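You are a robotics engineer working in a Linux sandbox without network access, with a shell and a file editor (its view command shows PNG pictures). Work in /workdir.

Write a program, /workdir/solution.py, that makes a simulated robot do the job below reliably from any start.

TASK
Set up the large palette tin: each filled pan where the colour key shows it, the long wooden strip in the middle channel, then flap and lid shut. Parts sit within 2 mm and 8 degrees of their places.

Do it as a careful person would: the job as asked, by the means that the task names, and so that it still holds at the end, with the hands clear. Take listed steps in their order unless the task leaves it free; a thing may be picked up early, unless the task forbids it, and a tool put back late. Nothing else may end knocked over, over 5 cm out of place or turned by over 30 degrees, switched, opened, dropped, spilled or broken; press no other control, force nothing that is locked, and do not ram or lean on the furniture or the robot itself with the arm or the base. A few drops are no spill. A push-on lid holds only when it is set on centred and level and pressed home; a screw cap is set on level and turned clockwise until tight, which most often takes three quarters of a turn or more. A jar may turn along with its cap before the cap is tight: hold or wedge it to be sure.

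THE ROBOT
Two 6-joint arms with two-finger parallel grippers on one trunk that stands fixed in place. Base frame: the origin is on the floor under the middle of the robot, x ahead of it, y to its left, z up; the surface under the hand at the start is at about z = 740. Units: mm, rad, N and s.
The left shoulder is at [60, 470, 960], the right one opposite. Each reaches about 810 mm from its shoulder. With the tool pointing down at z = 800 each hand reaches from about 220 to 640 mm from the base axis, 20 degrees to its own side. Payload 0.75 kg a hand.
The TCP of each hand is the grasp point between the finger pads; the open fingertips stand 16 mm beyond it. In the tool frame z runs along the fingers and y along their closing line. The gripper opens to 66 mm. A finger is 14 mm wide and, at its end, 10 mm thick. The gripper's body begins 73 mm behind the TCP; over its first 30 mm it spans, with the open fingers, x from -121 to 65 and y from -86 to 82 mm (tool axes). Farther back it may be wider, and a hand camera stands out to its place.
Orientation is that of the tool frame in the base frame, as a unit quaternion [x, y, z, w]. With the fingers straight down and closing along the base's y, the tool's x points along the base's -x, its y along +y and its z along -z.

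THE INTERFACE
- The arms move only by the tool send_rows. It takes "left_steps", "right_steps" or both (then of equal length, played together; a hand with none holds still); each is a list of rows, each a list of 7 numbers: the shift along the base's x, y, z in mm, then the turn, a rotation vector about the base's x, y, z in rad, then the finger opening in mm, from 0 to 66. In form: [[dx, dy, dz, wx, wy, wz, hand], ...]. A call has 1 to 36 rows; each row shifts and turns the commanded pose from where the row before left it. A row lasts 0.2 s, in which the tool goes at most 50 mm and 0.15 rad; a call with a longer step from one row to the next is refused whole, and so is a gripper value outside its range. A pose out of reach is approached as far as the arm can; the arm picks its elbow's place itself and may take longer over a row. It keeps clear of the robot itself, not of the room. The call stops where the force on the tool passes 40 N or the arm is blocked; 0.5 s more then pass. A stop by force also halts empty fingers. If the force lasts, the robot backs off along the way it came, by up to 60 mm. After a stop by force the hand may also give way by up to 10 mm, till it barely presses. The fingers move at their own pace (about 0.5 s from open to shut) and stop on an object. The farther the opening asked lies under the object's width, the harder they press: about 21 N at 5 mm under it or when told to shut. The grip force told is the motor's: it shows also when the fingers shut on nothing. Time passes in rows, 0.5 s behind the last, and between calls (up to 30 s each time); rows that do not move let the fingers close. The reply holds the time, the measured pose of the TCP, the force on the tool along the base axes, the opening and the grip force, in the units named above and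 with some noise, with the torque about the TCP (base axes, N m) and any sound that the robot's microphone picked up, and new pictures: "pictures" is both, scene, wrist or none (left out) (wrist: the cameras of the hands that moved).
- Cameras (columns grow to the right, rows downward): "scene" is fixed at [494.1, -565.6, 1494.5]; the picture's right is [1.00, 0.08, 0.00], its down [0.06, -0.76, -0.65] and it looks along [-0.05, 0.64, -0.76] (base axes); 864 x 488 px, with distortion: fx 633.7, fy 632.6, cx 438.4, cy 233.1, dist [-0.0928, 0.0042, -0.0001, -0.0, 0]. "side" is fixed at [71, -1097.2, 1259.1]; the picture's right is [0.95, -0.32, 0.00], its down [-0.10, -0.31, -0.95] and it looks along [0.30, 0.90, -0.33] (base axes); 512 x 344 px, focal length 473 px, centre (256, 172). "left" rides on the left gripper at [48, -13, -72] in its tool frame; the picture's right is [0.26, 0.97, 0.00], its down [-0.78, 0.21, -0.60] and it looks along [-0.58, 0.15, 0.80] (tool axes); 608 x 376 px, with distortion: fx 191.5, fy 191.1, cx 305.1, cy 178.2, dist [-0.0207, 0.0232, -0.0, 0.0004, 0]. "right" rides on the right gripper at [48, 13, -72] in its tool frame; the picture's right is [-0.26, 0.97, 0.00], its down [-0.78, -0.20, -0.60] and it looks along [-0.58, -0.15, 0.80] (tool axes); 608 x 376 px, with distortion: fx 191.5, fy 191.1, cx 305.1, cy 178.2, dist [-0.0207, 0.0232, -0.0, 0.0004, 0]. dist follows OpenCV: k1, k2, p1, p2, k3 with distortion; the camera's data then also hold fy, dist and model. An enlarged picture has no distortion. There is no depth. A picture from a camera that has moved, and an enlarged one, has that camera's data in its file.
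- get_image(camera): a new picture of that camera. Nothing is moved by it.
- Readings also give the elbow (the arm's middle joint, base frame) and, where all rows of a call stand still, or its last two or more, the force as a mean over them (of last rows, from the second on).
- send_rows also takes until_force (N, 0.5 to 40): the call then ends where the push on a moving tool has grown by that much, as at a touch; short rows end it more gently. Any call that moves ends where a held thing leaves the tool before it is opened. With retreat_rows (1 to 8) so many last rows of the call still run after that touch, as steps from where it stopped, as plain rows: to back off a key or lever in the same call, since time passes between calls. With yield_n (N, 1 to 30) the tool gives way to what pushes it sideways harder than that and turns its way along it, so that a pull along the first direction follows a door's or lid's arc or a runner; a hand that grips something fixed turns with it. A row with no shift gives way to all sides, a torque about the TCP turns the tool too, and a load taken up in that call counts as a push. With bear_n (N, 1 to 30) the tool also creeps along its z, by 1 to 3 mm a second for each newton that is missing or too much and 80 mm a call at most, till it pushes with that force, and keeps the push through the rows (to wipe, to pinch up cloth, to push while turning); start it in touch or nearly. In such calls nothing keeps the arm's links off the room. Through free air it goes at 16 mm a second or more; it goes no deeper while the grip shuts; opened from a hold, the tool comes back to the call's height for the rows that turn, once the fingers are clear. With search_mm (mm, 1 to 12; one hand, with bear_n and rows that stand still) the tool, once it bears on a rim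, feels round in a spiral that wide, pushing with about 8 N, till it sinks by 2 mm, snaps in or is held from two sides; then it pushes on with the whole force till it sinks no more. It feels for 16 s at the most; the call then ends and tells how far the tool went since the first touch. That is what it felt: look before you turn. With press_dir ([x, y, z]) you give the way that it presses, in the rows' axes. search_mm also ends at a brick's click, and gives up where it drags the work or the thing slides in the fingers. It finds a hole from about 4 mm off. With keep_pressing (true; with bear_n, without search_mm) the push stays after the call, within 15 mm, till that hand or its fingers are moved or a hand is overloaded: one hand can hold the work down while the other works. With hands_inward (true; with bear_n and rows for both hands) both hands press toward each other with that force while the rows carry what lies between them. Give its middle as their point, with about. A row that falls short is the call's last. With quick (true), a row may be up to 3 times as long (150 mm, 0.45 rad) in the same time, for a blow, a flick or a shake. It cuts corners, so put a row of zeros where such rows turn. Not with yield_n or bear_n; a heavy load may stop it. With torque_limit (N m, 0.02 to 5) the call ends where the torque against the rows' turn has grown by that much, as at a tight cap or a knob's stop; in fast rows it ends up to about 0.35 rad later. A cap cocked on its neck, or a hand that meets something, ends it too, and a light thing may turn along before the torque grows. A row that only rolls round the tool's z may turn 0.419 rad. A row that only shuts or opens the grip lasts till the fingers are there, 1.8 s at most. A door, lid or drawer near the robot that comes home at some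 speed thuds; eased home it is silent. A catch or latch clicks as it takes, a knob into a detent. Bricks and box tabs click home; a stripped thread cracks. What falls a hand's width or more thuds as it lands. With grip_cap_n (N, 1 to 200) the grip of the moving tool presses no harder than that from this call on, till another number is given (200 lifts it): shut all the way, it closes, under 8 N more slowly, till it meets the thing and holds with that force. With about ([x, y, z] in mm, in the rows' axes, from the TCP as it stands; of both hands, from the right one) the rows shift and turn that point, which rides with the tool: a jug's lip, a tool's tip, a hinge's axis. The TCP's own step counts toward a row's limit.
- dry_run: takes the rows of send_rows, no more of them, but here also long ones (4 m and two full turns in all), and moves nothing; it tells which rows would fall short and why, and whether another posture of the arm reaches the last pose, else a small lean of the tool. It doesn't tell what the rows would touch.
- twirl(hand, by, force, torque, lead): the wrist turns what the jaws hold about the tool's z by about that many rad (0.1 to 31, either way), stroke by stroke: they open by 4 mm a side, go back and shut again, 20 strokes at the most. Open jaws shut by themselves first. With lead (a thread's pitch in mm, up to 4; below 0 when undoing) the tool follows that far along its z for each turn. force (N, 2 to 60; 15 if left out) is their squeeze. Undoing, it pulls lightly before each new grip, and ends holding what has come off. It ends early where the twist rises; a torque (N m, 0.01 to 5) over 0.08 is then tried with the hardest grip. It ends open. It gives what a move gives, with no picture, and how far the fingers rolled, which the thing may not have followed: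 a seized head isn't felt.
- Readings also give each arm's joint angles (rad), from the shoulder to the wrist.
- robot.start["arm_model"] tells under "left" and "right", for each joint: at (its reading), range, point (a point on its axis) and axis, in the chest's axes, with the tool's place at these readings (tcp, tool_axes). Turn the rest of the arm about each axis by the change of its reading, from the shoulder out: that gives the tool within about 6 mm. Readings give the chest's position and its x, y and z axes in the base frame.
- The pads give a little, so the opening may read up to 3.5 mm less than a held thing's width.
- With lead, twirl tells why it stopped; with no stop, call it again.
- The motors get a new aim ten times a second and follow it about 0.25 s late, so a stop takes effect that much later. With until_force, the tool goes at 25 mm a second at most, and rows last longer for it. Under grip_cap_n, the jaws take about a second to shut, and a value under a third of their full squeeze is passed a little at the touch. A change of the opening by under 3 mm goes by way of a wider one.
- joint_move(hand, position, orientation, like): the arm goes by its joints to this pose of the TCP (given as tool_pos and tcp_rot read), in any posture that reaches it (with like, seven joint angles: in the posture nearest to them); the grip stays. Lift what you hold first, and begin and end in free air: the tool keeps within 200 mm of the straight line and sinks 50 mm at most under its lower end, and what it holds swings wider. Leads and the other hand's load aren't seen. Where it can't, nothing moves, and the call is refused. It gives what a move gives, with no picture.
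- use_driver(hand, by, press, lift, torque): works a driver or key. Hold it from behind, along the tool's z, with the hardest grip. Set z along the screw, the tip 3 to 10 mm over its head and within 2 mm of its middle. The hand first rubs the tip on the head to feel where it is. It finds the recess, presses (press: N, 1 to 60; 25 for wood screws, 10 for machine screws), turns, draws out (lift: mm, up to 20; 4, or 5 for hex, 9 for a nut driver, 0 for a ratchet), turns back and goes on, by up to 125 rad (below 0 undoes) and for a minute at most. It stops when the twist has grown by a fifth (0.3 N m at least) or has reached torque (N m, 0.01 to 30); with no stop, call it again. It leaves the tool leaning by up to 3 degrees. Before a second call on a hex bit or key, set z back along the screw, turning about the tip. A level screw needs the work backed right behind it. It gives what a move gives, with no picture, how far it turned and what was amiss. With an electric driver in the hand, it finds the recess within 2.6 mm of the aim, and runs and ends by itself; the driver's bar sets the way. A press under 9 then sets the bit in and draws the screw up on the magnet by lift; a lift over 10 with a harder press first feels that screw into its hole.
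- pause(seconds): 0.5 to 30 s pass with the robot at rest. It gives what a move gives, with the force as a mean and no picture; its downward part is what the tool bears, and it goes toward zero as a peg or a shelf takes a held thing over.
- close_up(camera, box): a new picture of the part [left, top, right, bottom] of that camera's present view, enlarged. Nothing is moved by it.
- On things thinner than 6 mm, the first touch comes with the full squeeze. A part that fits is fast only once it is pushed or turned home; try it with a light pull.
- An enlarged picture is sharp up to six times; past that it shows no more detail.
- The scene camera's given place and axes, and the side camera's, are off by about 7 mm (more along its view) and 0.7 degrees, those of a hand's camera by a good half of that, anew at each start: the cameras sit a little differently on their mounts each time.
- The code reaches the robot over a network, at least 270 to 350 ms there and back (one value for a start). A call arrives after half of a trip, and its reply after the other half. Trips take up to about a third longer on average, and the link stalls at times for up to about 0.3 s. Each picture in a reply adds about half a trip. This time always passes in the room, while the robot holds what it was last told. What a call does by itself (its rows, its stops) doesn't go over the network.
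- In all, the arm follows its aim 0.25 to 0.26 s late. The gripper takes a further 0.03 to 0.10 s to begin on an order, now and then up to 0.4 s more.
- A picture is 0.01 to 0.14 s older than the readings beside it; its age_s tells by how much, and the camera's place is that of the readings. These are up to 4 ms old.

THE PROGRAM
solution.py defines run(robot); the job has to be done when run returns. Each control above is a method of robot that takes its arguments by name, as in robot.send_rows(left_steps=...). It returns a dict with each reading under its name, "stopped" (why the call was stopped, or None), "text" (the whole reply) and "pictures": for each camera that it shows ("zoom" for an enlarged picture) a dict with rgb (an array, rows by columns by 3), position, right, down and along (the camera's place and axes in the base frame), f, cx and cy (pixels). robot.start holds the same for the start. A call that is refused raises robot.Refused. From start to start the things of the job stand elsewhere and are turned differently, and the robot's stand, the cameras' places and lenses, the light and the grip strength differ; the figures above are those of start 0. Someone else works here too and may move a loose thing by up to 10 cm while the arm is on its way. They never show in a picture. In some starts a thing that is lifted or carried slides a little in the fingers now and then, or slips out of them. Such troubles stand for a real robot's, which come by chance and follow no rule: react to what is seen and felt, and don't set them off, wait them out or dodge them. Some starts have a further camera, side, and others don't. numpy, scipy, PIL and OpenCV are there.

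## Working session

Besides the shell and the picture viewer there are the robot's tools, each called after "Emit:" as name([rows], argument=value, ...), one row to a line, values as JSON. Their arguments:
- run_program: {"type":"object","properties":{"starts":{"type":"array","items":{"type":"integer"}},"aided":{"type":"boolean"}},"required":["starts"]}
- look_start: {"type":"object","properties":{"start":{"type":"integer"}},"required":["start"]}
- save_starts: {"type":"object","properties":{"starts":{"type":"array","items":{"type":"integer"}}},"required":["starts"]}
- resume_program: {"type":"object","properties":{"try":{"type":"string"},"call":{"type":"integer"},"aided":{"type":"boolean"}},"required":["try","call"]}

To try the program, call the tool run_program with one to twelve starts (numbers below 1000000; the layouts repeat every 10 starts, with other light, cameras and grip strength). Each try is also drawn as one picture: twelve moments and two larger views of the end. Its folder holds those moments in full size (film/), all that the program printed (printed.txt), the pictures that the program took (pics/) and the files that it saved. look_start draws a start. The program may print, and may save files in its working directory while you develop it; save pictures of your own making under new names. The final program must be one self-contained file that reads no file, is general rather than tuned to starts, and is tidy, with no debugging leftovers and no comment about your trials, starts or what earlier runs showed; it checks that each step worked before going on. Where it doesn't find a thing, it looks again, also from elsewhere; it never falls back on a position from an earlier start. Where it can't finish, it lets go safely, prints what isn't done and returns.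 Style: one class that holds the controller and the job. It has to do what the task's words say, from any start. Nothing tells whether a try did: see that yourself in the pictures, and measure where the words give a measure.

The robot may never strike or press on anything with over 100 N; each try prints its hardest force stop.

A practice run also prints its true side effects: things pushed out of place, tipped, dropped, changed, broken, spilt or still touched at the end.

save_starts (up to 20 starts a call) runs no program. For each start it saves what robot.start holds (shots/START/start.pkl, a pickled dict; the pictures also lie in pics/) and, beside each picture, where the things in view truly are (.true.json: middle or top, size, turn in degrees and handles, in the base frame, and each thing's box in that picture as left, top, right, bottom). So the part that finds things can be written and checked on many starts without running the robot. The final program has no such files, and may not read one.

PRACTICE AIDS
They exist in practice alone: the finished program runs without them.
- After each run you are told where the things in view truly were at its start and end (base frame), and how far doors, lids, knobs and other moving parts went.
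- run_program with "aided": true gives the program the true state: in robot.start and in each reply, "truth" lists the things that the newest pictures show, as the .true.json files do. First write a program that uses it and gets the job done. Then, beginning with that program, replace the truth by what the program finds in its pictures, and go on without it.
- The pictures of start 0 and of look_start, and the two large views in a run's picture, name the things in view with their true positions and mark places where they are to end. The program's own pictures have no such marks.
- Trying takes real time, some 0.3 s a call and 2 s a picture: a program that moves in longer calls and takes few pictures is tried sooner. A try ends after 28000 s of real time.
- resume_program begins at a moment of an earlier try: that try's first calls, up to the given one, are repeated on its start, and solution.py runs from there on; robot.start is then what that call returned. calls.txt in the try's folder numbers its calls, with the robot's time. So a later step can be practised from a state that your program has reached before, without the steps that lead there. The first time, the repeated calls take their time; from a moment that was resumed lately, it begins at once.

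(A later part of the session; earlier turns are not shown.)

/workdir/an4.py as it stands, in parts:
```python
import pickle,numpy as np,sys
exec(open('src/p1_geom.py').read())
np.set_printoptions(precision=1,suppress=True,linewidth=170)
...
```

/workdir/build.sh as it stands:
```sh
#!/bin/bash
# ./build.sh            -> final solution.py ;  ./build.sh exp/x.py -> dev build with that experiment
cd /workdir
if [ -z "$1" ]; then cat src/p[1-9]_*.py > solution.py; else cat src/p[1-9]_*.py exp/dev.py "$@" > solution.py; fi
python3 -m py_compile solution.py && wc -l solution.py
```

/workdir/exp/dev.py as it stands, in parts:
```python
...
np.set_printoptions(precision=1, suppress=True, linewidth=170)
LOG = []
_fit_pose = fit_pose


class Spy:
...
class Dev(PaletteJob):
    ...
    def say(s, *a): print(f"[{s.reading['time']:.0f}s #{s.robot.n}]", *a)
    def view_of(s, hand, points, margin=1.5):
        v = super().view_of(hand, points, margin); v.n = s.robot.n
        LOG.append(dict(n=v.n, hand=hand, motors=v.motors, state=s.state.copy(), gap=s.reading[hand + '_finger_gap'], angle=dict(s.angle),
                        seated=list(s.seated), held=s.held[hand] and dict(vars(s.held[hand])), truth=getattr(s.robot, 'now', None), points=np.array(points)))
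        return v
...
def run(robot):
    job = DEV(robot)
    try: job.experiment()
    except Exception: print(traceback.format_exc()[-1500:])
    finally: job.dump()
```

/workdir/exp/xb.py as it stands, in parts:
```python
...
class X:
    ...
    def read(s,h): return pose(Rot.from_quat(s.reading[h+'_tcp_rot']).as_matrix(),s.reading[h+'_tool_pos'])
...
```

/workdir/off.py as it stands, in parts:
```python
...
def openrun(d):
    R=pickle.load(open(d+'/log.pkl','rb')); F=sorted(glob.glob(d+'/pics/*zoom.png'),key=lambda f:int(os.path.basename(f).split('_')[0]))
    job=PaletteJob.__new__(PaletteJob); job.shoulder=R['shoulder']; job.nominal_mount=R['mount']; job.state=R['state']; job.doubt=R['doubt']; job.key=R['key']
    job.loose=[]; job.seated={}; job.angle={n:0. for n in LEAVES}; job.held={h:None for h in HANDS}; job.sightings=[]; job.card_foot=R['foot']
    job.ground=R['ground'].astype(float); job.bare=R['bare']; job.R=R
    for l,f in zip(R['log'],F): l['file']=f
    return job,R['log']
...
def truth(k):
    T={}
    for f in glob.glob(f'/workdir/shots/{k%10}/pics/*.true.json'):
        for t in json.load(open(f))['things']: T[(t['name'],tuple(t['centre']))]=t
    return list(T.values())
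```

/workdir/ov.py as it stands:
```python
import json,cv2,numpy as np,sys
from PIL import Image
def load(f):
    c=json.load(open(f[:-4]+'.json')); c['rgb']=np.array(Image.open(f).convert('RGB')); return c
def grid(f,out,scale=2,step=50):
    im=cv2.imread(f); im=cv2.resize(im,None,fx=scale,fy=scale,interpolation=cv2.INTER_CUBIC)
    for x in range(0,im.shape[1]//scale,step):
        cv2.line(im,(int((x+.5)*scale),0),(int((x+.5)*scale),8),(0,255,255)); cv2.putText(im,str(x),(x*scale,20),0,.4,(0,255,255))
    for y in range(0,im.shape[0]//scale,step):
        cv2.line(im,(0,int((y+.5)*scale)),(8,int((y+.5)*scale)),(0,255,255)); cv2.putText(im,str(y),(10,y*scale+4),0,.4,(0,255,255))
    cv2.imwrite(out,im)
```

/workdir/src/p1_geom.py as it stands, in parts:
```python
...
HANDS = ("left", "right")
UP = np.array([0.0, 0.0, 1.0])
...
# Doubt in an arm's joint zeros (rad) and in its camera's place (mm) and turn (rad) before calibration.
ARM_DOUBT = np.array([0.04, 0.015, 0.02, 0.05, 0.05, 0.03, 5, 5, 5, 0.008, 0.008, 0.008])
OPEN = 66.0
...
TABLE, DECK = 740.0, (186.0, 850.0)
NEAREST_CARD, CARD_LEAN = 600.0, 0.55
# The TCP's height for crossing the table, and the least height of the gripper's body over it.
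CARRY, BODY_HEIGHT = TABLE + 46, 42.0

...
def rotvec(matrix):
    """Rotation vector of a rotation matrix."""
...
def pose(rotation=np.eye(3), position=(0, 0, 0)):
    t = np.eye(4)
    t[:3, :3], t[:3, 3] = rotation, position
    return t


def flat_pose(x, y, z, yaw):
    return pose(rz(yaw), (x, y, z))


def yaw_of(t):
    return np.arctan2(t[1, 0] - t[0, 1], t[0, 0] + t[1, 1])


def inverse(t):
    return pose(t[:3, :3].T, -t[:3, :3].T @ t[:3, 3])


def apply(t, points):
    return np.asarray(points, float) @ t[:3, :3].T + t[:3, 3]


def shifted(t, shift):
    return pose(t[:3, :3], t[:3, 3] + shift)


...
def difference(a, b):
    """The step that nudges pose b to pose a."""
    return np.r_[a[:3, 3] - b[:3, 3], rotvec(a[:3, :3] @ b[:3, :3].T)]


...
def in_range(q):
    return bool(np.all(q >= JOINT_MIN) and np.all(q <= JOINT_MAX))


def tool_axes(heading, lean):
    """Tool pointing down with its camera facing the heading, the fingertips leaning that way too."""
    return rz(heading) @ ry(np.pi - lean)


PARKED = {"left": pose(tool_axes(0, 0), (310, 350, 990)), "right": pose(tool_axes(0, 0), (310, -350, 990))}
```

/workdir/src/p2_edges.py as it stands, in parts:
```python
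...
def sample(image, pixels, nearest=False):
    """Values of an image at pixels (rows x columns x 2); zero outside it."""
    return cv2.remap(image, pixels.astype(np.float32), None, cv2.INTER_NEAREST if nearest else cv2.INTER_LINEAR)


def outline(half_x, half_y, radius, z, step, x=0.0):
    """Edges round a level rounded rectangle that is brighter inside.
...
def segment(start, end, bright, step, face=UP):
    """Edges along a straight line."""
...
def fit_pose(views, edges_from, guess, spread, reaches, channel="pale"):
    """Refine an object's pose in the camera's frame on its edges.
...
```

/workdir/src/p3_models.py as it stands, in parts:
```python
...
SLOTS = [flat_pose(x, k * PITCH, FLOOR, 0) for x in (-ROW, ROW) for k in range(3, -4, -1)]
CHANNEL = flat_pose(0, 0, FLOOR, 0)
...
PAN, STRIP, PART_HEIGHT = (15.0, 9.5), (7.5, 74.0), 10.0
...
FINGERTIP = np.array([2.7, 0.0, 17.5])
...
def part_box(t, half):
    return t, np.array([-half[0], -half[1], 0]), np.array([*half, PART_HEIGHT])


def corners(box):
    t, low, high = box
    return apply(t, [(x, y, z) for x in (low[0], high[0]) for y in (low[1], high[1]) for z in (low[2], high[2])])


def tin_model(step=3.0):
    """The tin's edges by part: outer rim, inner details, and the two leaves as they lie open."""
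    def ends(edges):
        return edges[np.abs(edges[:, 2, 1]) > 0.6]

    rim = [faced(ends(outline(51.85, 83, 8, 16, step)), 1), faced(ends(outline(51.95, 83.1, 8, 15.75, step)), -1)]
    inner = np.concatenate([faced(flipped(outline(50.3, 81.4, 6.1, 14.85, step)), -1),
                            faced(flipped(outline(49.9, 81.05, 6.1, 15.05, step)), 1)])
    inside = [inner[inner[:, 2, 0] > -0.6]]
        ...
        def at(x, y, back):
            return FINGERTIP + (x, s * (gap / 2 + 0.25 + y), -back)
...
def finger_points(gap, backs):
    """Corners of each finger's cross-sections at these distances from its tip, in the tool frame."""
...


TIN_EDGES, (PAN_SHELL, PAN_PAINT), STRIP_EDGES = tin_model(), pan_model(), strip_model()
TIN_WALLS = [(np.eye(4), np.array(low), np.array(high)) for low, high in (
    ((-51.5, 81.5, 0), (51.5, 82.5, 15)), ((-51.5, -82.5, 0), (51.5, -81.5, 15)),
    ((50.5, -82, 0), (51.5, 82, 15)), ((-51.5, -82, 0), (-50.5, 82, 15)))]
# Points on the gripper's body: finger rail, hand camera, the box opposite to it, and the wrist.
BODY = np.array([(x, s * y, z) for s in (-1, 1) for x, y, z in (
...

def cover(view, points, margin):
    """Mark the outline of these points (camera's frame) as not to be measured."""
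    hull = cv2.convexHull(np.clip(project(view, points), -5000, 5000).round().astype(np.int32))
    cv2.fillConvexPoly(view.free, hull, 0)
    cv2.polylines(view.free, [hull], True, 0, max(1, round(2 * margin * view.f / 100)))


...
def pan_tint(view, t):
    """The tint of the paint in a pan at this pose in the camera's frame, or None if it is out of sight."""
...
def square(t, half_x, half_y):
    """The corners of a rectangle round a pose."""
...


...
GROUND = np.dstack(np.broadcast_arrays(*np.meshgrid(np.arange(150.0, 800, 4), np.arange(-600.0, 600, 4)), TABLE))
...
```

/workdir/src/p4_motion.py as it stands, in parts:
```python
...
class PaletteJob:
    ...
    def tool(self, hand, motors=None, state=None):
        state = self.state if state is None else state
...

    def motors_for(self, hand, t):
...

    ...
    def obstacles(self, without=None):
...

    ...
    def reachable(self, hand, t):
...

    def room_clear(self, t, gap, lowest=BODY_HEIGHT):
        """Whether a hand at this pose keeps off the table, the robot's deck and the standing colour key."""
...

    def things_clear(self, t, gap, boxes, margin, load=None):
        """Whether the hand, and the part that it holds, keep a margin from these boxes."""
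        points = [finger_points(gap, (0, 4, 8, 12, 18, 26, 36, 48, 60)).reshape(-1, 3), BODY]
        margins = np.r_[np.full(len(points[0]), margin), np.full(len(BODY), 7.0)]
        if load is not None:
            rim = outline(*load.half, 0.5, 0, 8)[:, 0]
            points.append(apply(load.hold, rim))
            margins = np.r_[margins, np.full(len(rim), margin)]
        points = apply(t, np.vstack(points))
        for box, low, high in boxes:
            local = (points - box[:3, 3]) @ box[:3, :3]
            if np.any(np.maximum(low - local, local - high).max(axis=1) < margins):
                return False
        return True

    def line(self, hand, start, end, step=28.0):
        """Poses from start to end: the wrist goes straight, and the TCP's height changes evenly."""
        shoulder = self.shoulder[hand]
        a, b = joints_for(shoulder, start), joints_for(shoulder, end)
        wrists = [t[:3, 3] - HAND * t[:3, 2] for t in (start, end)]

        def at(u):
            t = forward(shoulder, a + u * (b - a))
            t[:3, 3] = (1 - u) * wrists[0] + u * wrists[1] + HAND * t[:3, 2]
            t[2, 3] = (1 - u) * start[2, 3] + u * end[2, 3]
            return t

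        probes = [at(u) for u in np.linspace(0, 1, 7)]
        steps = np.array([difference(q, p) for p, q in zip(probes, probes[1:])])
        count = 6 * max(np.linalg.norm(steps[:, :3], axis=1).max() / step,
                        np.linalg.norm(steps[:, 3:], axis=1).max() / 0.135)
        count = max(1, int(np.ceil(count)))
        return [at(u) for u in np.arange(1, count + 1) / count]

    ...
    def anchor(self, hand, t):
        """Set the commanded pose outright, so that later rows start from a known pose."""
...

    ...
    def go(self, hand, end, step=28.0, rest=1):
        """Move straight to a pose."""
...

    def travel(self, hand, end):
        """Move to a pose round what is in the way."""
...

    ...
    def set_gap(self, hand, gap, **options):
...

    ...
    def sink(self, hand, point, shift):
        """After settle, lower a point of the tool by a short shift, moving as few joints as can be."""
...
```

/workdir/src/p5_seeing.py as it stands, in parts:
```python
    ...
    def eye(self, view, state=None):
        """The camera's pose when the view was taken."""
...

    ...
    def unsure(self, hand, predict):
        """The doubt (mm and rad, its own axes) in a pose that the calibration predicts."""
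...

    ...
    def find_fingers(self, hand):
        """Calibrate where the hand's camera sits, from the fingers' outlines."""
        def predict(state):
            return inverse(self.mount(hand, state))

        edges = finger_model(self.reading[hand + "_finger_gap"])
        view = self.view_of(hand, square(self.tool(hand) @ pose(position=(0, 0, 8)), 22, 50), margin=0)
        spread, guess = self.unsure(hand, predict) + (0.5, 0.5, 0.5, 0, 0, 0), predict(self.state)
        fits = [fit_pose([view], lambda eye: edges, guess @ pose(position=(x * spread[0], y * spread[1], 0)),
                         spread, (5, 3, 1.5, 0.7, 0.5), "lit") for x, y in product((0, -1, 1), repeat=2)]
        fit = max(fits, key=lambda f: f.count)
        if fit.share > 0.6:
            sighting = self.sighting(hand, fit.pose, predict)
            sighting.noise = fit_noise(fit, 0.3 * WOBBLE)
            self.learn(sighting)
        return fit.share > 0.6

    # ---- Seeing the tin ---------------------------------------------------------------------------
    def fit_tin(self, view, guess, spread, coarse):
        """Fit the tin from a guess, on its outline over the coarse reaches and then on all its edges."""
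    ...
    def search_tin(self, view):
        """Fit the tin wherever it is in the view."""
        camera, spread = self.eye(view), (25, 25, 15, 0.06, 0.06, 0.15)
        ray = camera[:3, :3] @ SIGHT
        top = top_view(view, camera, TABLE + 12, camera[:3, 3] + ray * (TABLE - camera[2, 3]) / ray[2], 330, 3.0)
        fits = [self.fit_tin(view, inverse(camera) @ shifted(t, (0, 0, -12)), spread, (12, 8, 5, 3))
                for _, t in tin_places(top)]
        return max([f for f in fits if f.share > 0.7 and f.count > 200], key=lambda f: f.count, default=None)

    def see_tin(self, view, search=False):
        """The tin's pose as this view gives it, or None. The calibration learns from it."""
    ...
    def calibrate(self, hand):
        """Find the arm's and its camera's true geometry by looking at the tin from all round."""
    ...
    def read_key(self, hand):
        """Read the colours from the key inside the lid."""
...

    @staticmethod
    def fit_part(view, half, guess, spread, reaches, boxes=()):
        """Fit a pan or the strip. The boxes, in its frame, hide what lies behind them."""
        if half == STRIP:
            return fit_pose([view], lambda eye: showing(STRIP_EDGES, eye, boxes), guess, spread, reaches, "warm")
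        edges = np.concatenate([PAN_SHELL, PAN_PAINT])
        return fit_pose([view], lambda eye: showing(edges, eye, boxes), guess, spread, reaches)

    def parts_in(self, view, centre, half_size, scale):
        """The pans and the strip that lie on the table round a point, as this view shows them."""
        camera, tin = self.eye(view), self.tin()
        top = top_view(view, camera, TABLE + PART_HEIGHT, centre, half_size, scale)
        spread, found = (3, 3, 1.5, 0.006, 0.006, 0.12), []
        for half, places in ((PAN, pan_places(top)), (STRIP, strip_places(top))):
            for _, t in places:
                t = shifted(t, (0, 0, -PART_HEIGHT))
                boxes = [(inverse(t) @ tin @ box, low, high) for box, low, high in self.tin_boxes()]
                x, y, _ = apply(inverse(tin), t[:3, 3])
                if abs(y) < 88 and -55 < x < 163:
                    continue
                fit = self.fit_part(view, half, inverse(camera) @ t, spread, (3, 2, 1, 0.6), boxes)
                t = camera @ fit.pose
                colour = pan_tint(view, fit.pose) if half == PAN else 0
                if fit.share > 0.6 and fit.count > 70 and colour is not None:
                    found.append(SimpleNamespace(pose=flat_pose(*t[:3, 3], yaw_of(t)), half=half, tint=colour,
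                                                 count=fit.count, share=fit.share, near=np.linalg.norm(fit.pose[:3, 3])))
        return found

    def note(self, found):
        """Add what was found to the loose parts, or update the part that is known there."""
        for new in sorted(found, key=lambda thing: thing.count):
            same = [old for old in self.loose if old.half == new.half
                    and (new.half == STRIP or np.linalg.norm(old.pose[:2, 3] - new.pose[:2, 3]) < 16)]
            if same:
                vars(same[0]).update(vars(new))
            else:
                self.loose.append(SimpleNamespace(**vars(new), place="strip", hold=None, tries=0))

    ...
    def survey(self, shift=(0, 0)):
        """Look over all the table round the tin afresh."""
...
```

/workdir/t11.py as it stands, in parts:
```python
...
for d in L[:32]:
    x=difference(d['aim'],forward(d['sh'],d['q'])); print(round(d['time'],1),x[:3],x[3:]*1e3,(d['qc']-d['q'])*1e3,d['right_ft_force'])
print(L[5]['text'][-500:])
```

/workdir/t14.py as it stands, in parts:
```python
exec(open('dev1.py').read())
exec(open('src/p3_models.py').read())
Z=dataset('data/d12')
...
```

View /workdir/my/m.png

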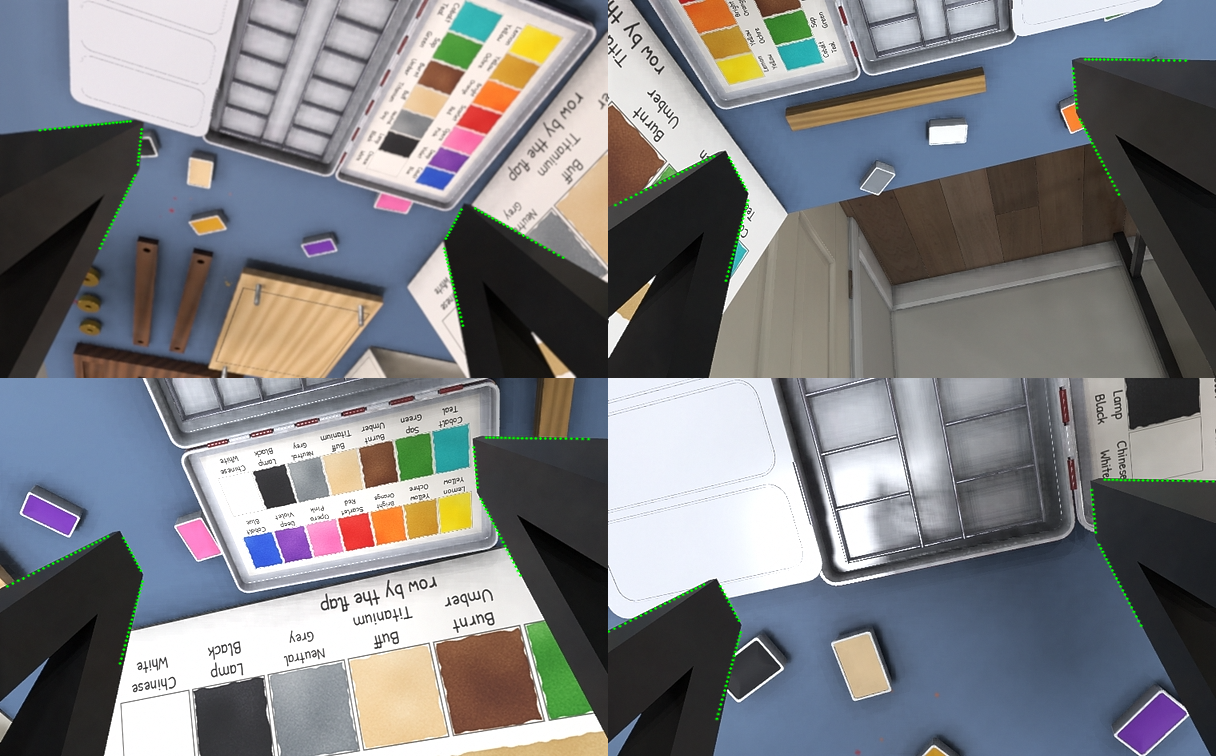

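```bash
cd /workdir; python3 - <<'E'
p='src/p1_geom.py'; s=open(p).read()
s=s.replace("ARM_DOUBT = np.array([0.04, 0.015, 0.02, 0.05, 0.05, 0.03, 5, 5, 5, 0.008, 0.008, 0.008])","ARM_DOUBT = np.array([0.04, 0.008, 0.012, 0.05, 0.05, 0.05, 5, 5, 8, 0.008, 0.008, 0.008])")
open(p,'w').write(s)
p='src/p3_models.py'; s=open(p).read()
a=s.index("# Points on the gripper's body"); b=s.index("def cover(")
s=s[:a]+'''# Points on the gripper's body: the finger rail, its housing, the camera, the box opposite to it, the wrist.
BODY = np.concatenate([segment((x, y * s, z), (u, v * s, w), UP, 11)[:, 0]
                       for s in (-1, 1) for (x, y, z), (u, v, w) in (
    ((24, 0, -73), (24, 90, -73)), ((-24, 0, -73), (-24, 90, -73)), ((-29, 85, -73), (29, 85, -73)),
    ((24, 85, -70), (24, 85, -105)), ((-24, 85, -70), (-24, 85, -105)), ((30, 55, -73), (37, 15, -73)),
    ((-30, 55, -73), (-37, 15, -73)), ((46, 24, -60), (68, 24, -77)), ((50, 0, -63), (50, 24, -63)),
    ((64, 0, -74), (64, 24, -74)), ((64, 24, -74), (45, 45, -215)), ((-111, 24, -74), (-50, 20, -108)),
    ((-106, 0, -77), (-106, 24, -77)), ((-106, 24, -77), (-127, 24, -123)), ((-125, 24, -118), (-45, 45, -215)))])


'''+s[b:]
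s+='''

def grip(turn, lean, low, along=0.0):
    """A part's pose in the tool frame, for a tool of this heading and lean with its fingertips so low."""
    axes, contact = tool_axes(turn, lean), (0, along, (PART_HEIGHT + low) / 2 + 1.5)
    back = (contact[2] - low - 5.2 * abs(np.sin(lean))) / np.cos(lean)
    return inverse(pose(axes, contact - axes @ (FINGERTIP - (0, 0, back))))


def both_ways(t):
    return t, t @ flat_pose(0, 0, 0, np.pi)
'''
open(p,'w').write(s)

p='src/p4_motion.py'; s=open(p).read()
a=s.index("    def things_clear"); b=s.index("    def line(")
s=s[:a]+'''    @staticmethod
    def things_clear(t, gap, boxes, margin, load=None):
        """Whether the hand, and the part that it holds, keep a margin from these boxes."""
        points = [finger_points(gap, (0, 4, 8, 12, 18, 26, 36, 48, 60)).reshape(-1, 3)]
        if load is not None:
            points.append(apply(load.hold, RIMS[load.half]))
        points, body = apply(t, np.vstack(points)), apply(t, BODY)
        for box in boxes:
            top = corners(box)[:, 2].max()
            if (distance_to(box, points[points[:, 2] < top + margin]) < margin
                    or distance_to(box, body[body[:, 2] < top + 7]) < 7):
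                return False
        return True

'''+s[b:]
open(p,'w').write(s)
p='src/p3_models.py'; s=open(p).read()
s=s.replace('''def tin_model(''','''def distance_to(box, points):
    """How near the nearest of these points is to a box, along the box's axes."""
    t, low, high = box
    local = (points - t[:3, 3]) @ t[:3, :3]
    return np.maximum(low - local, local - high).max(axis=1).min(initial=np.inf)


def tin_model(''')
s=s.replace("TIN_WALLS = [","RIMS = {half: np.concatenate([outline(*half, 0.5, z, 6)[:, 0] for z in (0, PART_HEIGHT)]) for half in (PAN, STRIP)}\nTIN_WALLS = [")
s=s.replace('''    return apply(t, [(x, y, z) for x in (low[0], high[0]) for y in (low[1], high[1]) for z in (low[2], high[2])])''','''    return apply(t, list(product(*zip(low, high))))''')
open(p,'w').write(s)

p='src/p5_seeing.py'; s=open(p).read()
a=s.index("        spread, guess = self.unsure(hand, predict)"); b=s.index("        fit = max(fits, key=lambda f: f.count)\n        if fit.share > 0.6:")
s=s[:a]+'''        fits = [fit_pose([view], lambda eye: edges, inverse(self.nominal_mount[hand]) @ pose(position=shift),
                         ARM_DOUBT[6:], (5, 3, 1.5, 0.7, 0.5), "lit") for shift in product((0, -6, 6), repeat=3)]
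'''+s[b:]
s=s.replace("if fit.share > 0.6:\n            sighting","if fit.share > 0.78:\n            sighting").replace("        return fit.share > 0.6\n","        return fit.share > 0.78\n")
s=s.replace("""        return max([f for f in fits if f.share > 0.7 and f.count > 200], key=lambda f: f.count, default=None)
""","""        if fits:
            fit = self.fit_tin(view, max(fits, key=lambda f: f.count).pose, spread, (4, 3, 2))
            return fit if fit.share > 0.75 and fit.count > 200 else None
""")
s=s.replace("""            for _, t in places:
""","""            for rating, t in places:
""").replace("if abs(y) < 88 and -55 < x < 163:","if rating < 0.28 or (abs(y) < 88 and -55 < x < 163):")
s=s.replace("(3, 2, 1, 0.6), boxes)","(3, 3, 2), boxes)").replace("if fit.share > 0.6 and fit.count > 70 and colour","if fit.share > 0.42 and colour")
s=s.replace("""count=fit.count, share=fit.share, near=np.linalg.norm(fit.pose[:3, 3])))""","""rating=rating))""").replace("key=lambda thing: thing.count):","key=lambda thing: thing.rating):")
open(p,'w').write(s)
E
cat > src/p6_plan.py <<'E'

    # ---- Planning ---------------------------------------------------------------------------------

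    def seat(self, place, tin=None):
        """The pose of a part in its place."""
        return (self.tin() if tin is None else tin) @ (CHANNEL if place == "strip" else SLOTS[place])

    def strain(self, hand, load, at, gap, boxes, margin):
        """How awkward it is for a hand to lift a load from a pose or lower it there; infinite if it can't."""
        t = at @ inverse(load.hold)
        above = shifted(t, (0, 0, CARRY - t[2, 3]))
        q = self.motors_for(hand, t)
        if not (in_range(q) and self.reachable(hand, above) and self.room_clear(t, gap, LOW_BODY)
                and self.things_clear(t, gap, boxes, margin)
                and all(self.things_clear(shifted(t, (0, 0, z)), gap, boxes, margin, load) for z in (12, 22, 36))):
            return np.inf
        return (3 * max(0, 1.0 - q[2]) + max(0, abs(q[5]) - 2.5) + max(0, 0.6 - q[4])
                + 3 * (not self.room_clear(t, gap)))

    @staticmethod
    def grips(half, final):
        """Ways to hold a part, the plainest first: to seat it in the tin, or else just to move it."""
        if half == STRIP:
            ways = product([np.pi / 2], (0, 6, -6, 12, -12) if final else (0, 12, -12, 24, 32), (0, -15, 15, -30, 30))
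        else:
            ways = product([np.pi / 2] if final else (np.pi / 2, 0),
                           (0, -7, 7, -14, 14, -20, 20, 26) + (() if final else (32, 38, 43)), [0])
        low = 2.5 if not final else STRIP_GRIP if half == STRIP else PAN_GRIP
        return sorted((SimpleNamespace(hold=grip(turn, np.radians(lean), low, along), half=half,
                                       width=2 * half[0 if turn else 1], cost=(lean / 25) ** 2 + (along / 45) ** 2)
                       for turn, lean, along in ways), key=lambda way: way.cost)

    def picks(self, at, half, final, boxes):
        """The ways in which either hand can lift a part from a pose, the plainest first."""
        found = [SimpleNamespace(hand=hand, way=way, source=source, gap=way.width + 12,
                                 cost=way.cost + self.strain(hand, way, source, way.width + 12, boxes, 2))
                 for hand, way, source in product(HANDS, self.grips(half, final), both_ways(at))]
        return sorted((pick for pick in found if pick.cost < np.inf), key=lambda pick: pick.cost)

    def best_move(self, picks, target, boxes, seating):
        """The plainest of these picks that can put the part down at the target, or None."""
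        best = None
        for pick, end in product(picks, both_ways(target)):
            if best is not None and pick.cost >= best.cost:
                break
            opening, margin = (4, 0.2) if seating else (10, 4)
            cost = pick.cost + self.strain(pick.hand, pick.way, end, pick.way.width + opening, boxes, margin)
            if cost < (np.inf if best is None else best.cost):
                best = SimpleNamespace(**{**vars(pick), "cost": cost}, target=end, seating=seating)
        return best

    def seating_move(self, thing, at):
        """How a part that lies at a pose can go straight into its place, with the flap lying open."""
        angle, self.angle["flap"] = self.angle["flap"], 0.0
        boxes = self.obstacles(without=thing)
        self.angle["flap"] = angle
        return self.best_move(self.picks(at, thing.half, True, boxes), self.seat(thing.place), boxes, True)

    def free_spots(self, thing):
        """Poses on the bare table, clear of the open tin and the other parts, that a part may be left at."""
        room = 4 * cv2.distanceTransform(self.bare.astype(np.uint8), cv2.DIST_L2, 3)
        tin = self.tin()
        boxes = [part_box(other.pose, other.half) for other in self.loose if other is not thing]
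        boxes.append((tin, np.array([-150, -90, 0]), np.array([160, 90, PART_HEIGHT])))
        for point in GROUND[::5, ::5][room[::5, ::5] > 22]:
            for yaw in np.radians(np.arange(0, 180, 22.5)):
                t = flat_pose(*point, yaw_of(tin) + yaw)
                rim = apply(t, RIMS[thing.half])
                if (sample(room, (rim[None, :, :2] - GROUND[0, 0, :2]) / 4).min() > 13
                        and all(distance_to(box, rim) > 15 for box in boxes)):
                    yield t

    def relay_move(self, thing):
        """How a part can be moved to a spot from where it can go into its place, or else nearer to one."""
        boxes, seat = self.obstacles(without=thing), self.seat(thing.place)
        picks = self.picks(thing.pose, thing.half, False, boxes)

        def remoteness(t):
            return (max(np.linalg.norm(t[:3, 3] - shoulder) for shoulder in self.shoulder.values())
                    + 0.3 * np.linalg.norm(t[:3, 3] - seat[:3, 3]) + 0.3 * np.linalg.norm(t[:3, 3] - thing.pose[:3, 3]))

        moves = []
        for spot in sorted(self.free_spots(thing), key=remoteness)[:400] if picks else ():
            move = self.best_move(picks, spot, boxes, False)
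            if move is not None:
                onward = self.seating_move(thing, spot)
                move.cost += 20 + remoteness(spot) / 50 if onward is None else onward.cost
                moves.append(move)
                if sum(move.cost < 20 for move in moves) >= 12:
                    break
        return min(moves, key=lambda move: move.cost, default=None)
E
python3 - <<'E'
p='/workdir/src/p1_geom.py'; s=open(p).read()
s=s.replace("""# The TCP's height for crossing the table, and the least height of the gripper's body over it.
CARRY, BODY_HEIGHT = TABLE + 46, 42.0""","""# The TCP's height for crossing the table, and the usual and the least height of the gripper's body over it.
CARRY, BODY_HEIGHT, LOW_BODY = TABLE + 46, 42.0, 20.0
# How far above a part's underside the fingertips hold it, so that they stay clear of the tin's rails and pans.
PAN_GRIP, STRIP_GRIP = 4.4, 6.8""")
open(p,'w').write(s)
E
cat > t17.py <<'E'
exec(open('off.py').read())
import time
def fake(k):
    job,L=openrun('runs/015_start0'); T=truth(k); job.state=np.zeros(27)
    tin=[t for t in T if t['name']=='large palette tin'][0]; job.state[24:]=*tin['centre'][:2],np.radians(tin['yaw']+90)
    job.card_foot={3:660,8:634}.get(k,626); job.loose=[]
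    for t in T:
        if 'pan' in t['name'] or 'strip' in t['name']:
            job.loose.append(SimpleNamespace(pose=flat_pose(*t['centre'][:2],740,np.radians(t['yaw']+90)),half=PAN if 'pan' in t['name'] else STRIP,place='strip'))
    x,y=GROUND[...,0],GROUND[...,1]-tin['centre'][1]; job.bare=(x>215)&(x<job.card_foot)&(y<220)&(y>-215)
    return job
def show(m):
    if m is None: return 'None'
    t=m.source@inverse(m.way.hold); return f"{m.hand[0]} c{m.cost:.1f} lean{np.degrees(np.arccos(-t[2,2]))*np.sign(-t[2,0]):.0f} w{m.way.width:.0f}"+('' if m.seating else f' ->{m.target[:2,3].round()}')
if __name__=='__main__':
  for k in range(10):
    job=fake(k); rng=np.random.default_rng(k); pl=list(rng.permutation(14)); t0=time.time(); out=[]
    for t in job.loose:
        if t.half==PAN: t.place=int(pl.pop())
    todo=list(job.loose); n=0
    while True:
        ms=[(m.cost,i,m) for i,t in enumerate(job.loose) if t.half==PAN for m in [job.seating_move(t,t.pose)] if m]
        if not ms: break
        c,i,m=min(ms); t=job.loose.pop(i); job.seated[t.place]=1; out.append(show(m))
    print(k,'direct',out,f'{time.time()-t0:.1f}s')
    for t in list(job.loose):
        t0=time.time()
        if t.half==STRIP: print('   strip',show(job.seating_move(t,t.pose)))
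        m=job.relay_move(t); tag=''
        if m is None: job.angle['flap']=np.radians(98); m=job.relay_move(t); job.angle['flap']=0.; tag='FLAP'
        print('   ',t.pose[:2,3],t.place,tag,show(m),m and show(job.seating_move(t,m.target)),f'{time.time()-t0:.1f}s')
E
python3 t17.py
```

```text
0 direct ['r c0.0 lean0 w30', 'r c0.0 lean0 w30', 'r c0.1 lean-7 w30', 'l c0.3 lean-14 w30', 'r c0.3 lean-14 w30', 'r c0.3 lean-14 w30', 'r c0.7 lean20 w30', 'l c0.8 lean-20 w30', 'r c1.0 lean-20 w30', 'r c1.1 lean-20 w30'] 4.2s
    [ 331. -127.] 8 FLAP r c0.7 lean-7 w30 ->[250.   0.] r c0.6 lean-20 w30 1.3s
    [441. 114.] 12  l c0.0 lean0 w30 ->[250.   0.] r c0.0 lean0 w30 1.5s
    [284. -80.] 9 FLAP r c0.3 lean0 w30 ->[250.   0.] r c0.3 lean-14 w30 1.5s
   strip None
    [444.  67.] strip  l c34.3 lean0 w15 ->[330.  60.] None 7.7s
1 direct ['r c0.0 lean0 w30', 'r c0.0 lean0 w30', 'r c0.5 lean-14 w30', 'r c0.5 lean-14 w30', 'l c0.9 lean-20 w30', 'r c1.3 lean-20 w30', 'l c1.7 lean26 w30'] 3.0s
    [351. 126.] 11  l c0.1 lean0 w30 ->[250. -40.] r c0.1 lean-7 w30 1.2s
    [ 245. -230.] 12  r c0.6 lean-14 w19 ->[250. -40.] r c0.3 lean-14 w30 0.9s
    [268.  -1.] 8  l c1.1 lean-14 w19 ->[250.   0.] r c0.8 lean-20 w30 1.9s
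    [320.  36.] 5 FLAP l c0.6 lean14 w19 ->[250. -40.] r c0.3 lean-14 w30 1.7s
    [305. -95.] 4 FLAP r c0.0 lean0 w30 ->[250. -40.] r c0.0 lean0 w30 1.4s
    [452. 112.] 10  l c0.3 lean0 w30 ->[250. -40.] r c0.3 lean-14 w30 1.8s
   strip None
    [490.  68.] strip  l c1.6 lean12 w15 ->[310.  80.] r c1.3 lean12 w15 2.1s
2 direct ['r c0.0 lean0 w30', 'r c0.0 lean0 w30', 'r c0.0 lean0 w30', 'r c0.0 lean0 w30', 'r c0.0 lean0 w30', 'r c0.0 lean0 w30', 'r c0.1 lean0 w30', 'r c0.1 lean-7 w30', 'r c0.3 lean14 w30', 'r c0.6 lean-14 w30', 'r c1.4 lean26 w30'] 5.1s
    [247. -24.] 13  l c0.1 lean-7 w19 ->[270.   0.] r c0.0 lean0 w30 1.5s
    [ 259. -226.] 6  r c0.1 lean-7 w19 ->[290.   0.] r c0.0 lean0 w30 2.0s
    [586.   7.] 2 FLAP None None 0.0s
   strip None
    [495. -44.] strip  r c34.4 lean-12 w15 ->[330.   0.] None 40.4s
3 direct ['r c0.0 lean0 w30', 'r c0.0 lean0 w30', 'r c0.1 lean-7 w30', 'r c0.3 lean-14 w30', 'r c0.3 lean-14 w30', 'r c0.3 lean14 w30', 'r c0.3 lean-14 w30', 'r c0.3 lean-14 w30', 'l c1.1 lean20 w30', 'r c1.3 lean20 w30'] 4.2s
    [476.  58.] 3  l c0.2 lean-7 w19 ->[270.   0.] r c0.0 lean0 w30 1.4s
    [605.  63.] 4  l c2.0 lean32 w30 ->[250.   0.] r c0.0 lean0 w30 1.5s
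    [ 351. -193.] 2 FLAP r c0.0 lean0 w19 ->[270.   0.] r c0.0 lean0 w30 1.4s
    [542.  73.] 10  l c0.7 lean20 w19 ->[270.   0.] r c0.0 lean0 w30 1.4s
   strip None
    [555.   6.] strip  l c2.8 lean32 w15 ->[310.  20.] r c0.0 lean0 w15 4.7s
4 direct ['r c0.0 lean0 w30', 'r c0.0 lean0 w30', 'r c0.0 lean0 w30', 'r c0.0 lean0 w30', 'r c0.1 lean-7 w30', 'r c0.1 lean-7 w30', 'r c0.5 lean-14 w30', 'l c0.7 lean-20 w30', 'l c1.1 lean-20 w30'] 3.9s
    [287. -37.] 8 FLAP l c0.4 lean0 w30 ->[310.  60.] r c0.4 lean-14 w30 1.8s
    [ 587. -153.] 7 FLAP None None 0.0s
    [ 333. -135.] 0 FLAP r c0.6 lean14 w19 ->[290.  60.] l c0.1 lean-7 w30 3.1s
    [ 243. -279.] 1  r c0.5 lean-14 w19 ->[270.  80.] l c0.2 lean-7 w30 1.8s
    [602. -16.] 12 FLAP None None 0.0s
   strip None
    [516.  63.] strip  l c35.2 lean-12 w15 ->[350.  60.] None 21.6s
5 direct ['r c0.0 lean0 w30', 'r c0.0 lean0 w30', 'l c0.1 lean-7 w30', 'r c0.3 lean-14 w30', 'l c0.4 lean-14 w30', 'l c0.5 lean-14 w30', 'r c0.6 lean-20 w30', 'l c0.8 lean-14 w30', 'r c0.8 lean-20 w30', 'r c1.0 lean20 w30'] 3.8s
    [577. 174.] 12  l c0.4 lean14 w30 ->[250.   0.] r c0.1 lean-7 w30 0.9s
    [291. -12.] 0 FLAP l c0.1 lean7 w30 ->[250.   0.] l c0.0 lean0 w30 1.0s
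    [ 498. -186.] 7  r c0.2 lean0 w30 ->[250.   0.] l c0.2 lean-7 w30 1.3s
    [ 585. -154.] 3  r c0.9 lean-20 w19 ->[250.   0.] r c0.2 lean-7 w30 1.2s
   strip None
    [491. 119.] strip  l c35.6 lean0 w15 ->[370. 120.] None 17.2s
6 direct ['l c0.0 lean0 w30', 'l c0.0 lean0 w30', 'l c0.1 lean7 w30', 'l c0.4 lean14 w30', 'r c0.9 lean-20 w30', 'r c1.1 lean-20 w30', 'l c1.1 lean-20 w30', 'r c1.4 lean-20 w30'] 3.5s
    [277.  28.] 1  r c0.1 lean0 w19 ->[270. -60.] l c0.1 lean-7 w30 1.0s
    [322. 142.] 0 FLAP l c0.0 lean0 w30 ->[250. -20.] l c0.0 lean0 w30 0.8s
    [339. -20.] 3 FLAP r c0.3 lean7 w19 ->[310. -60.] l c0.2 lean7 w30 1.2s
    [385. -74.] 9  r c0.1 lean0 w30 ->[250. -20.] l c0.1 lean-7 w30 1.7s
    [ 508. -105.] 8  r c0.1 lean7 w30 ->[250. -20.] l c0.0 lean0 w30 1.5s
    [ 389. -143.] 10  r c0.2 lean0 w30 ->[250. -20.] l c0.2 lean-7 w30 1.6s
   strip l c0.1 lean6 w15
    [451. 171.] strip  l c0.1 lean0 w15 ->[390. 180.] l c0.1 lean6 w15 2.7s
7 direct ['r c0.1 lean-7 w30', 'r c0.3 lean-14 w30', 'l c0.3 lean14 w30', 'l c0.6 lean-20 w30', 'l c0.6 lean-20 w30', 'r c0.8 lean-20 w30', 'r c1.3 lean-20 w30', 'l c1.5 lean-20 w30', 'r c1.9 lean26 w30'] 2.2s
    [263. 197.] 11  l c0.9 lean0 w19 ->[290. 120.] r c0.9 lean-20 w30 0.9s
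    [ 573. -119.] 9  r c1.4 lean20 w19 ->[ 370. -120.] r c0.8 lean-20 w30 0.9s
    [292. -96.] 5  r c0.0 lean0 w19 ->[ 290. -120.] r c0.0 lean0 w30 0.6s
    [261.  38.] 13  r c0.1 lean7 w19 ->[ 350. -120.] r c0.0 lean0 w30 1.1s
   strip None
    [493. 128.] strip  l c35.6 lean0 w15 ->[350. 120.] None 17.6s
8 direct ['r c0.0 lean0 w30', 'r c0.3 lean7 w30', 'r c0.3 lean-7 w30', 'r c0.3 lean-14 w30', 'r c0.3 lean-14 w30', 'r c0.5 lean-14 w30', 'r c1.4 lean26 w30'] 1.5s
    [374. 121.] 4  l c0.2 lean7 w19 ->[310.   0.] r c0.1 lean-7 w30 1.5s
    [583.  13.] 9 FLAP None None 0.0s
    [ 446. -208.] 5 FLAP None None 0.0s
    [599. -68.] 13 FLAP None None 0.0s
    [ 535. -154.] 12 FLAP None None 0.0s
    [ 586. -169.] 1  r c1.1 lean14 w19 ->[290.   0.] r c0.8 lean-20 w30 1.3s
   strip None
    [500.  89.] strip  l c1.2 lean12 w15 ->[310.   0.] r c0.1 lean0 w15 3.2s
9 direct ['r c0.0 lean0 w30', 'r c0.0 lean0 w30', 'r c0.0 lean0 w30', 'r c0.1 lean0 w30', 'r c0.3 lean-14 w30', 'l c0.3 lean14 w30', 'r c0.5 lean-14 w30', 'l c1.0 lean-20 w30', 'l c1.0 lean-20 w30', 'l c1.7 lean26 w30'] 2.9s
    [587. -19.] 13 FLAP None None 0.0s
    [253.  -8.] 3 FLAP l c0.4 lean0 w30 ->[270.  80.] r c0.4 lean7 w30 1.0s
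   strip None
    [507.  70.] strip  l c35.0 lean12 w15 ->[390.  60.] None 15.6s
```

```bash
cd /workdir; cat > src/p7_handling.py <<'E'

    # ---- Picking up and putting down --------------------------------------------------------------

    def lower(self, hand, end, point, height, tolerance):
        """Lower the tool to a pose from a hover this high over it. Returns how much too high it ends."""
        hover = shifted(end, (0, 0, height))
        if not (self.go(hand, shifted(hover, (0, 0, 14))) and self.settle(hand, hover, point, tolerance)):
            return np.inf
        miss = apply(end, point) - apply(self.tool(hand), point)
        if not self.sink(hand, point, (0, 0, miss[2])):
            return np.inf
        return (apply(self.tool(hand), point) - apply(end, point))[2]

    def rise(self, hand):
        t = self.tool(hand)
        self.go(hand, shifted(t, (0, 0, 12)), step=4, rest=0)
        return self.go(hand, shifted(t, (0, 0, max(CARRY - t[2, 3], 14))), step=10, rest=2)

    def refit(self, hand, thing, at):
        """The pose of a part that should lie near a pose, from a close picture; None if it isn't there."""
        view = self.view_of(hand, square(shifted(at, (0, 0, 6)), thing.half[0] + 14, thing.half[1] + 14))
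        camera, spread = self.eye(view), (6, 6, 1.2, 0.008, 0.008, 0.15)
        boxes = [(inverse(at) @ t, low, high) for t, low, high in self.obstacles(without=thing)]
        fits = [self.fit_part(view, thing.half, inverse(camera) @ at @ pose(position=(x, y, 0)), spread,
                              (4, 2.5, 1.2, 0.6), boxes) for x, y in product((0, -4, 4), repeat=2)]
        fit = max(fits, key=lambda f: f.count)
        if fit.share < 0.55 or fit.count < 40:
            return None
        t = camera @ fit.pose
        if thing.half == PAN and pan_tint(view, fit.pose) is not None:
            thing.tint = pan_tint(view, fit.pose)
        return flat_pose(*t[:3, 3], yaw_of(t))

    def holding(self, hand):
        return abs(self.reading[hand + "_finger_gap"] - (self.held[hand].width - 1.5)) < 3.5

    def pick(self, thing, move):
        """Lift a part from the table. Returns whether the hand holds it."""
        hand, hold = move.hand, move.way.hold
        self.gap[hand] = move.gap
        t = move.source @ inverse(hold)
        if not self.travel(hand, shifted(t, (0, 0, CARRY - t[2, 3]))):
            return False
        source = self.refit(hand, thing, move.source)
        if source is None:
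            return False
        thing.pose = source
        if self.lower(hand, source @ inverse(hold), FINGERTIP, 13, (1.6, 1.5)) > 1.5:
            self.rise(hand)
            return False
        thing.hold, thing.width = inverse(self.tool(hand)) @ source, move.way.width
        thing.hold[1, 3] = hold[1, 3]
        self.set_gap(hand, move.way.width - 7)
        self.held[hand] = thing
        self.loose.remove(thing)
        self.rise(hand)
        return self.holding(hand)

    def check_hold(self, hand, view):
        """Measure how the hand holds its part, and mask the part in the view. Returns whether it showed."""
        thing, mount = self.held[hand], self.mount(hand)
        fits = [self.fit_part(view, thing.half, inverse(mount) @ thing.hold @ pose(position=(0, y, z)),
                              (1, 2, 2, 0.08, 0.03, 0.03), (2.5, 1.5, 0.8, 0.4))
                for y, z in ((0, 0), (2, 0), (-2, 0), (0, -2))]
        fit = max(fits, key=lambda f: f.count)
        if fit.share > 0.5:
            thing.hold = mount @ fit.pose
        cover(view, corners(part_box(inverse(mount) @ thing.hold, thing.half)), 1.5)
        return fit.share > 0.5
E
cat > exp/y2.py <<'E'


class DEV(Dev):
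    def fit_part(s, view, half, guess, spread, reaches, boxes=()):
        f = super().fit_part(view, half, guess, spread, reaches, boxes); s.pf.append(f); return f
    pf = []
    def settle(s, hand, target, point, tolerance, tries=12):
        n = s.robot.n; ok = super().settle(hand, target, point, tolerance, tries)
        s.say(' settle', ok, s.robot.n - n, apply(s.tool(hand), point) - apply(target, point), rotvec(s.tool(hand)[:3,:3] @ target[:3,:3].T) * 57.3); return ok
    def experiment(s):
        for h in HANDS: s.anchor(h, PARKED[h])
        for span in (585, 590, 594, 598, 602):
            t = pose(tool_axes(0, 0), (60 + span * .9, -470 + span * .436, 759.9 + 200)); t[2, 3] = 800; t[:2, 3] = np.array([60, -470]) + np.array([.9, .436]) * np.sqrt(span ** 2 - 40 ** 2)
            d = difference(t, s.aim['right']); s.say(span, s.robot.dry_run(right_steps=[[*d, 66]])['text'][:200].replace('\n', '|'))
        for h in ('left', 'right'): s.calibrate(h)
        s.read_key('right')
        s.survey()
        s.say('found', len(s.loose), 'foot', s.card_foot)
        for k in range(6):
            moves = [(m.cost, i, m) for i, t in enumerate(s.loose) if t.half == PAN for m in [s.seating_move(t, t.pose)] if m]
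            c, i, m = min(moves); thing = s.loose[i]; h = m.hand
            s.say('pan', thing.place, h, thing.pose[:2, 3], 'cost', round(c, 2))
            s.pf.clear(); ok = s.pick(thing, m)
            s.say(' pick', ok, thing.pose[:3, 3] - m.source[:3, 3], max((f.count, round(f.share, 2)) for f in s.pf), 'gap', s.reading[h + '_finger_gap'])
            if not ok: break
            def holdstr(): 
                d = inverse(m.way.hold) @ thing.hold; return d[:3, 3], rotvec(d) * 57.3, max((int(f.count), round(float(f.share), 2)) for f in s.pf)
            s.pf.clear(); v = s.view_of(h, square(s.tool(h) @ thing.hold @ pose(position=(0, 0, 5)), 22, 18)); s.say(' hold', s.check_hold(h, v), *holdstr())
            t = m.target @ inverse(thing.hold)
            s.travel(h, shifted(t, (0, 0, CARRY - t[2, 3])))
            v = s.view_of(h, square(shifted(m.target, (0, 0, 15)), 70, 55))
            s.pf.clear(); s.say(' hold', s.check_hold(h, v), *holdstr())
            tin = s.see_tin(v); seat = s.seat(thing.place, tin)
            seat = min(both_ways(seat), key=lambda a: np.abs(a - m.target).sum())
            s.say(' seat shift', seat[:3, 3] - m.target[:3, 3])
            end = seat @ inverse(thing.hold); point = thing.hold[:3, 3]
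            r = s.lower(h, end, point, 12, (0.7, 1.5))
            s.say(' lowered', round(r, 1), (inverse(seat) @ s.tool(h) @ thing.hold)[:3, 3], s.reading[h + '_ft_force'])
            v = s.view_of(h, square(shifted(m.target, (0, 0, 5)), 40, 30))
            s.set_gap(h, 34); s.held[h] = None; s.rise(h)
            v = s.view_of(h, square(shifted(m.target, (0, 0, 5)), 70, 55))
            s.seated[thing.place] = thing; tin = s.see_tin(v)
            f = s.fit_part(v, PAN, inverse(s.eye(v)) @ s.seat(thing.place, tin), (2, 2, 2, .1, .1, .1), (3, 1.5, .8, .4))
            d = inverse(s.seat(thing.place, tin)) @ s.eye(v) @ f.pose; s.say(' result', d[:3, 3], rotvec(d) * 57.3, round(f.share, 2))
E
python3 - <<'E'
p='/workdir/exp/dev.py'; s=open(p).read()
s=s.replace("LOG = []","LOG = []\n_out = open('dev.txt', 'w')\n_print = print\ndef print(*a): _print(*a, file=_out, flush=True)")
s=s.replace("except Exception: print(traceback.format_exc()[-1500:])","except Exception: print(traceback.format_exc()[-1500:]); _print('EXC')")
open(p,'w').write(s)
E
./build.sh exp/y2.py
```

```text
1351 solution.py
```

Emit:
run_program(starts=[0])

```text
start 0: the program ran to its end; ended at 198 s after 100 calls; force stops 0; side effects: big tin flap is still touched; filled black is still touched; picture: runs/016_start0/film.png
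truly, at the start (base frame, mm): large palette tin middle [434.0, -51.0, 748.0], turned -89.0 degrees; filled pan middle [250.0, 48.0, 745.0], turned 48.0 degrees; filled pan middle [331.0, -127.0, 745.0], turned 157.0 degrees; filled pan middle [441.0, 114.0, 745.0], turned -149.0 degrees; filled pan middle [284.0, -80.0, 745.0], turned 42.0 degrees; filled pan middle [522.0, -162.0, 745.0], turned -85.0 degrees; filled pan middle [285.0, -204.0, 745.0], turned 85.0 degrees; filled pan middle [269.0, 125.0, 745.0], turned -70.0 degrees; filled pan middle [323.0, 79.0, 745.0], turned -160.0 degrees; filled pan middle [460.0, -169.0, 745.0], turned -65.0 degrees; filled pan middle [433.0, -227.0, 745.0], turned 94.0 degrees; filled pan middle [580.0, -189.0, 745.0], turned 66.0 degrees; filled pan middle [380.0, -179.0, 745.0], turned -61.0 degrees; filled pan middle [563.0, 106.0, 745.0], turned 106.0 degrees; long wooden strip middle [444.0, 67.0, 745.0], turned 3.0 degrees; large tin flap middle [337.0, -54.0, 757.0], turned to 180.0 degrees (shut 0.0, open 180.0)
truly, at the end (base frame, mm): large palette tin middle [456.0, -123.0, 758.0], turned -64.0 degrees; filled pan middle [250.0, 48.0, 745.0], turned 48.0 degrees; filled pan middle [331.0, -127.0, 745.0], turned 157.0 degrees; filled pan middle [441.0, 114.0, 745.0], turned -149.0 degrees; filled pan middle [284.0, -80.0, 745.0], turned 42.0 degrees; filled pan middle [552.0, -179.0, 745.0], turned -77.0 degrees; filled pan middle [285.0, -204.0, 745.0], turned 85.0 degrees; filled pan middle [269.0, 125.0, 745.0], turned -70.0 degrees; filled pan middle [323.0, 79.0, 745.0], turned -160.0 degrees; filled pan middle [468.0, -189.0, 745.0], turned -106.0 degrees; filled pan middle [433.0, -133.0, 762.0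], turned 116.0 degrees; filled pan middle [583.0, -190.0, 745.0], turned 66.0 degrees; filled pan middle [454.0, -172.0, 766.0], turned -64.0 degrees; filled pan middle [563.0, 106.0, 745.0], turned 106.0 degrees; long wooden strip middle [444.0, 67.0, 745.0], turned 3.0 degrees; large tin flap middle [371.0, -163.0, 783.0], turned to 180.0 degrees (shut 0.0, open 180.0)
truly, parts that move: large tin flap turns from 0 (shut) to 180 (open) degrees: 180 at the start, 180 to 180 on the way, 180 at the end; large tin lid turns from 0 (shut) to 180 (open) degrees: 180 at the start, 180 to 180 on the way, 180 at the end
```

```bash
cd /workdir; cat runs/016_start0/dev.txt | cut -c1-240
```

```text
[4s #3] 585 every row is in reach
[4s #4] 590 every row is in reach
[4s #5] 594 every row is in reach
[4s #6] 598 every row is in reach
[4s #7] 602 every row is in reach
[110s #53] found 12 foot 622.0
[110s #53] pan 3 right [ 428.5 -224.1] cost 0.0
[129s #60]  settle True 3 [-0.1 -0.   0.8] [-0.  -0.1 -0. ]
[137s #64]  pick True [-1.5 -0.8 -2.1] (np.int64(144), np.float64(0.88)) gap 29.0
[137s #65]  hold True [ 0.  -0.9  1.1] [-0.8  0.2 -0.1] (72, 0.76)
[140s #67]  hold True [ 0.  -0.7  1.7] [1.2 0.5 0.3] (86, 0.95)
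[140s #67]  seat shift [-0.1  0.5 -0.3]
[150s #71]  settle True 3 [0.4 0.6 0.4] [ 0.1  0.2 -0.1]
[152s #72]  lowered 7.3 [1.2 1.6 7.2] [0.3, -1.0, 12.1]
[158s #77]  result [-0.3  1.2  1. ] [ 2.1  2.5 -3.5] 0.22
[158s #77] pan 5 right [ 374.6 -177.5] cost 0.0
[168s #82]  settle True 2 [0.3 0.2 0.3] [ 0.4 -0.  -0.2]
[176s #86]  pick True [-0.6 -0.2 -1.1] (np.int64(161), np.float64(1.0)) gap 28.9
[176s #87]  hold True [-0.   0.6  1.7] [-0.3  0.2  0.4] (71, 0.76)
[178s #89]  hold True [-0.   1.3  0.8] [-0.2 -0.1  0.4] (59, 0.66)
[178s #89]  seat shift [-7.4  1.4  0.1]
[186s #92]  settle True 2 [-0.1 -0.1 -0.1] [ 0.  -0.1 -0.1]
[188s #93]  lowered 2.0 [-0.5  0.   2. ] [-0.5, -0.3, 5.1]
[194s #98]  result [-0.5  0.4  0.3] [-0.2 -0.6 -0.5] 0.26
[194s #98] pan 2 right [ 454.9 -166.8] cost 0.0
[197s #100]  pick False [0. 0. 0.] (np.int64(56), np.float64(0.34)) gap 42.5
```

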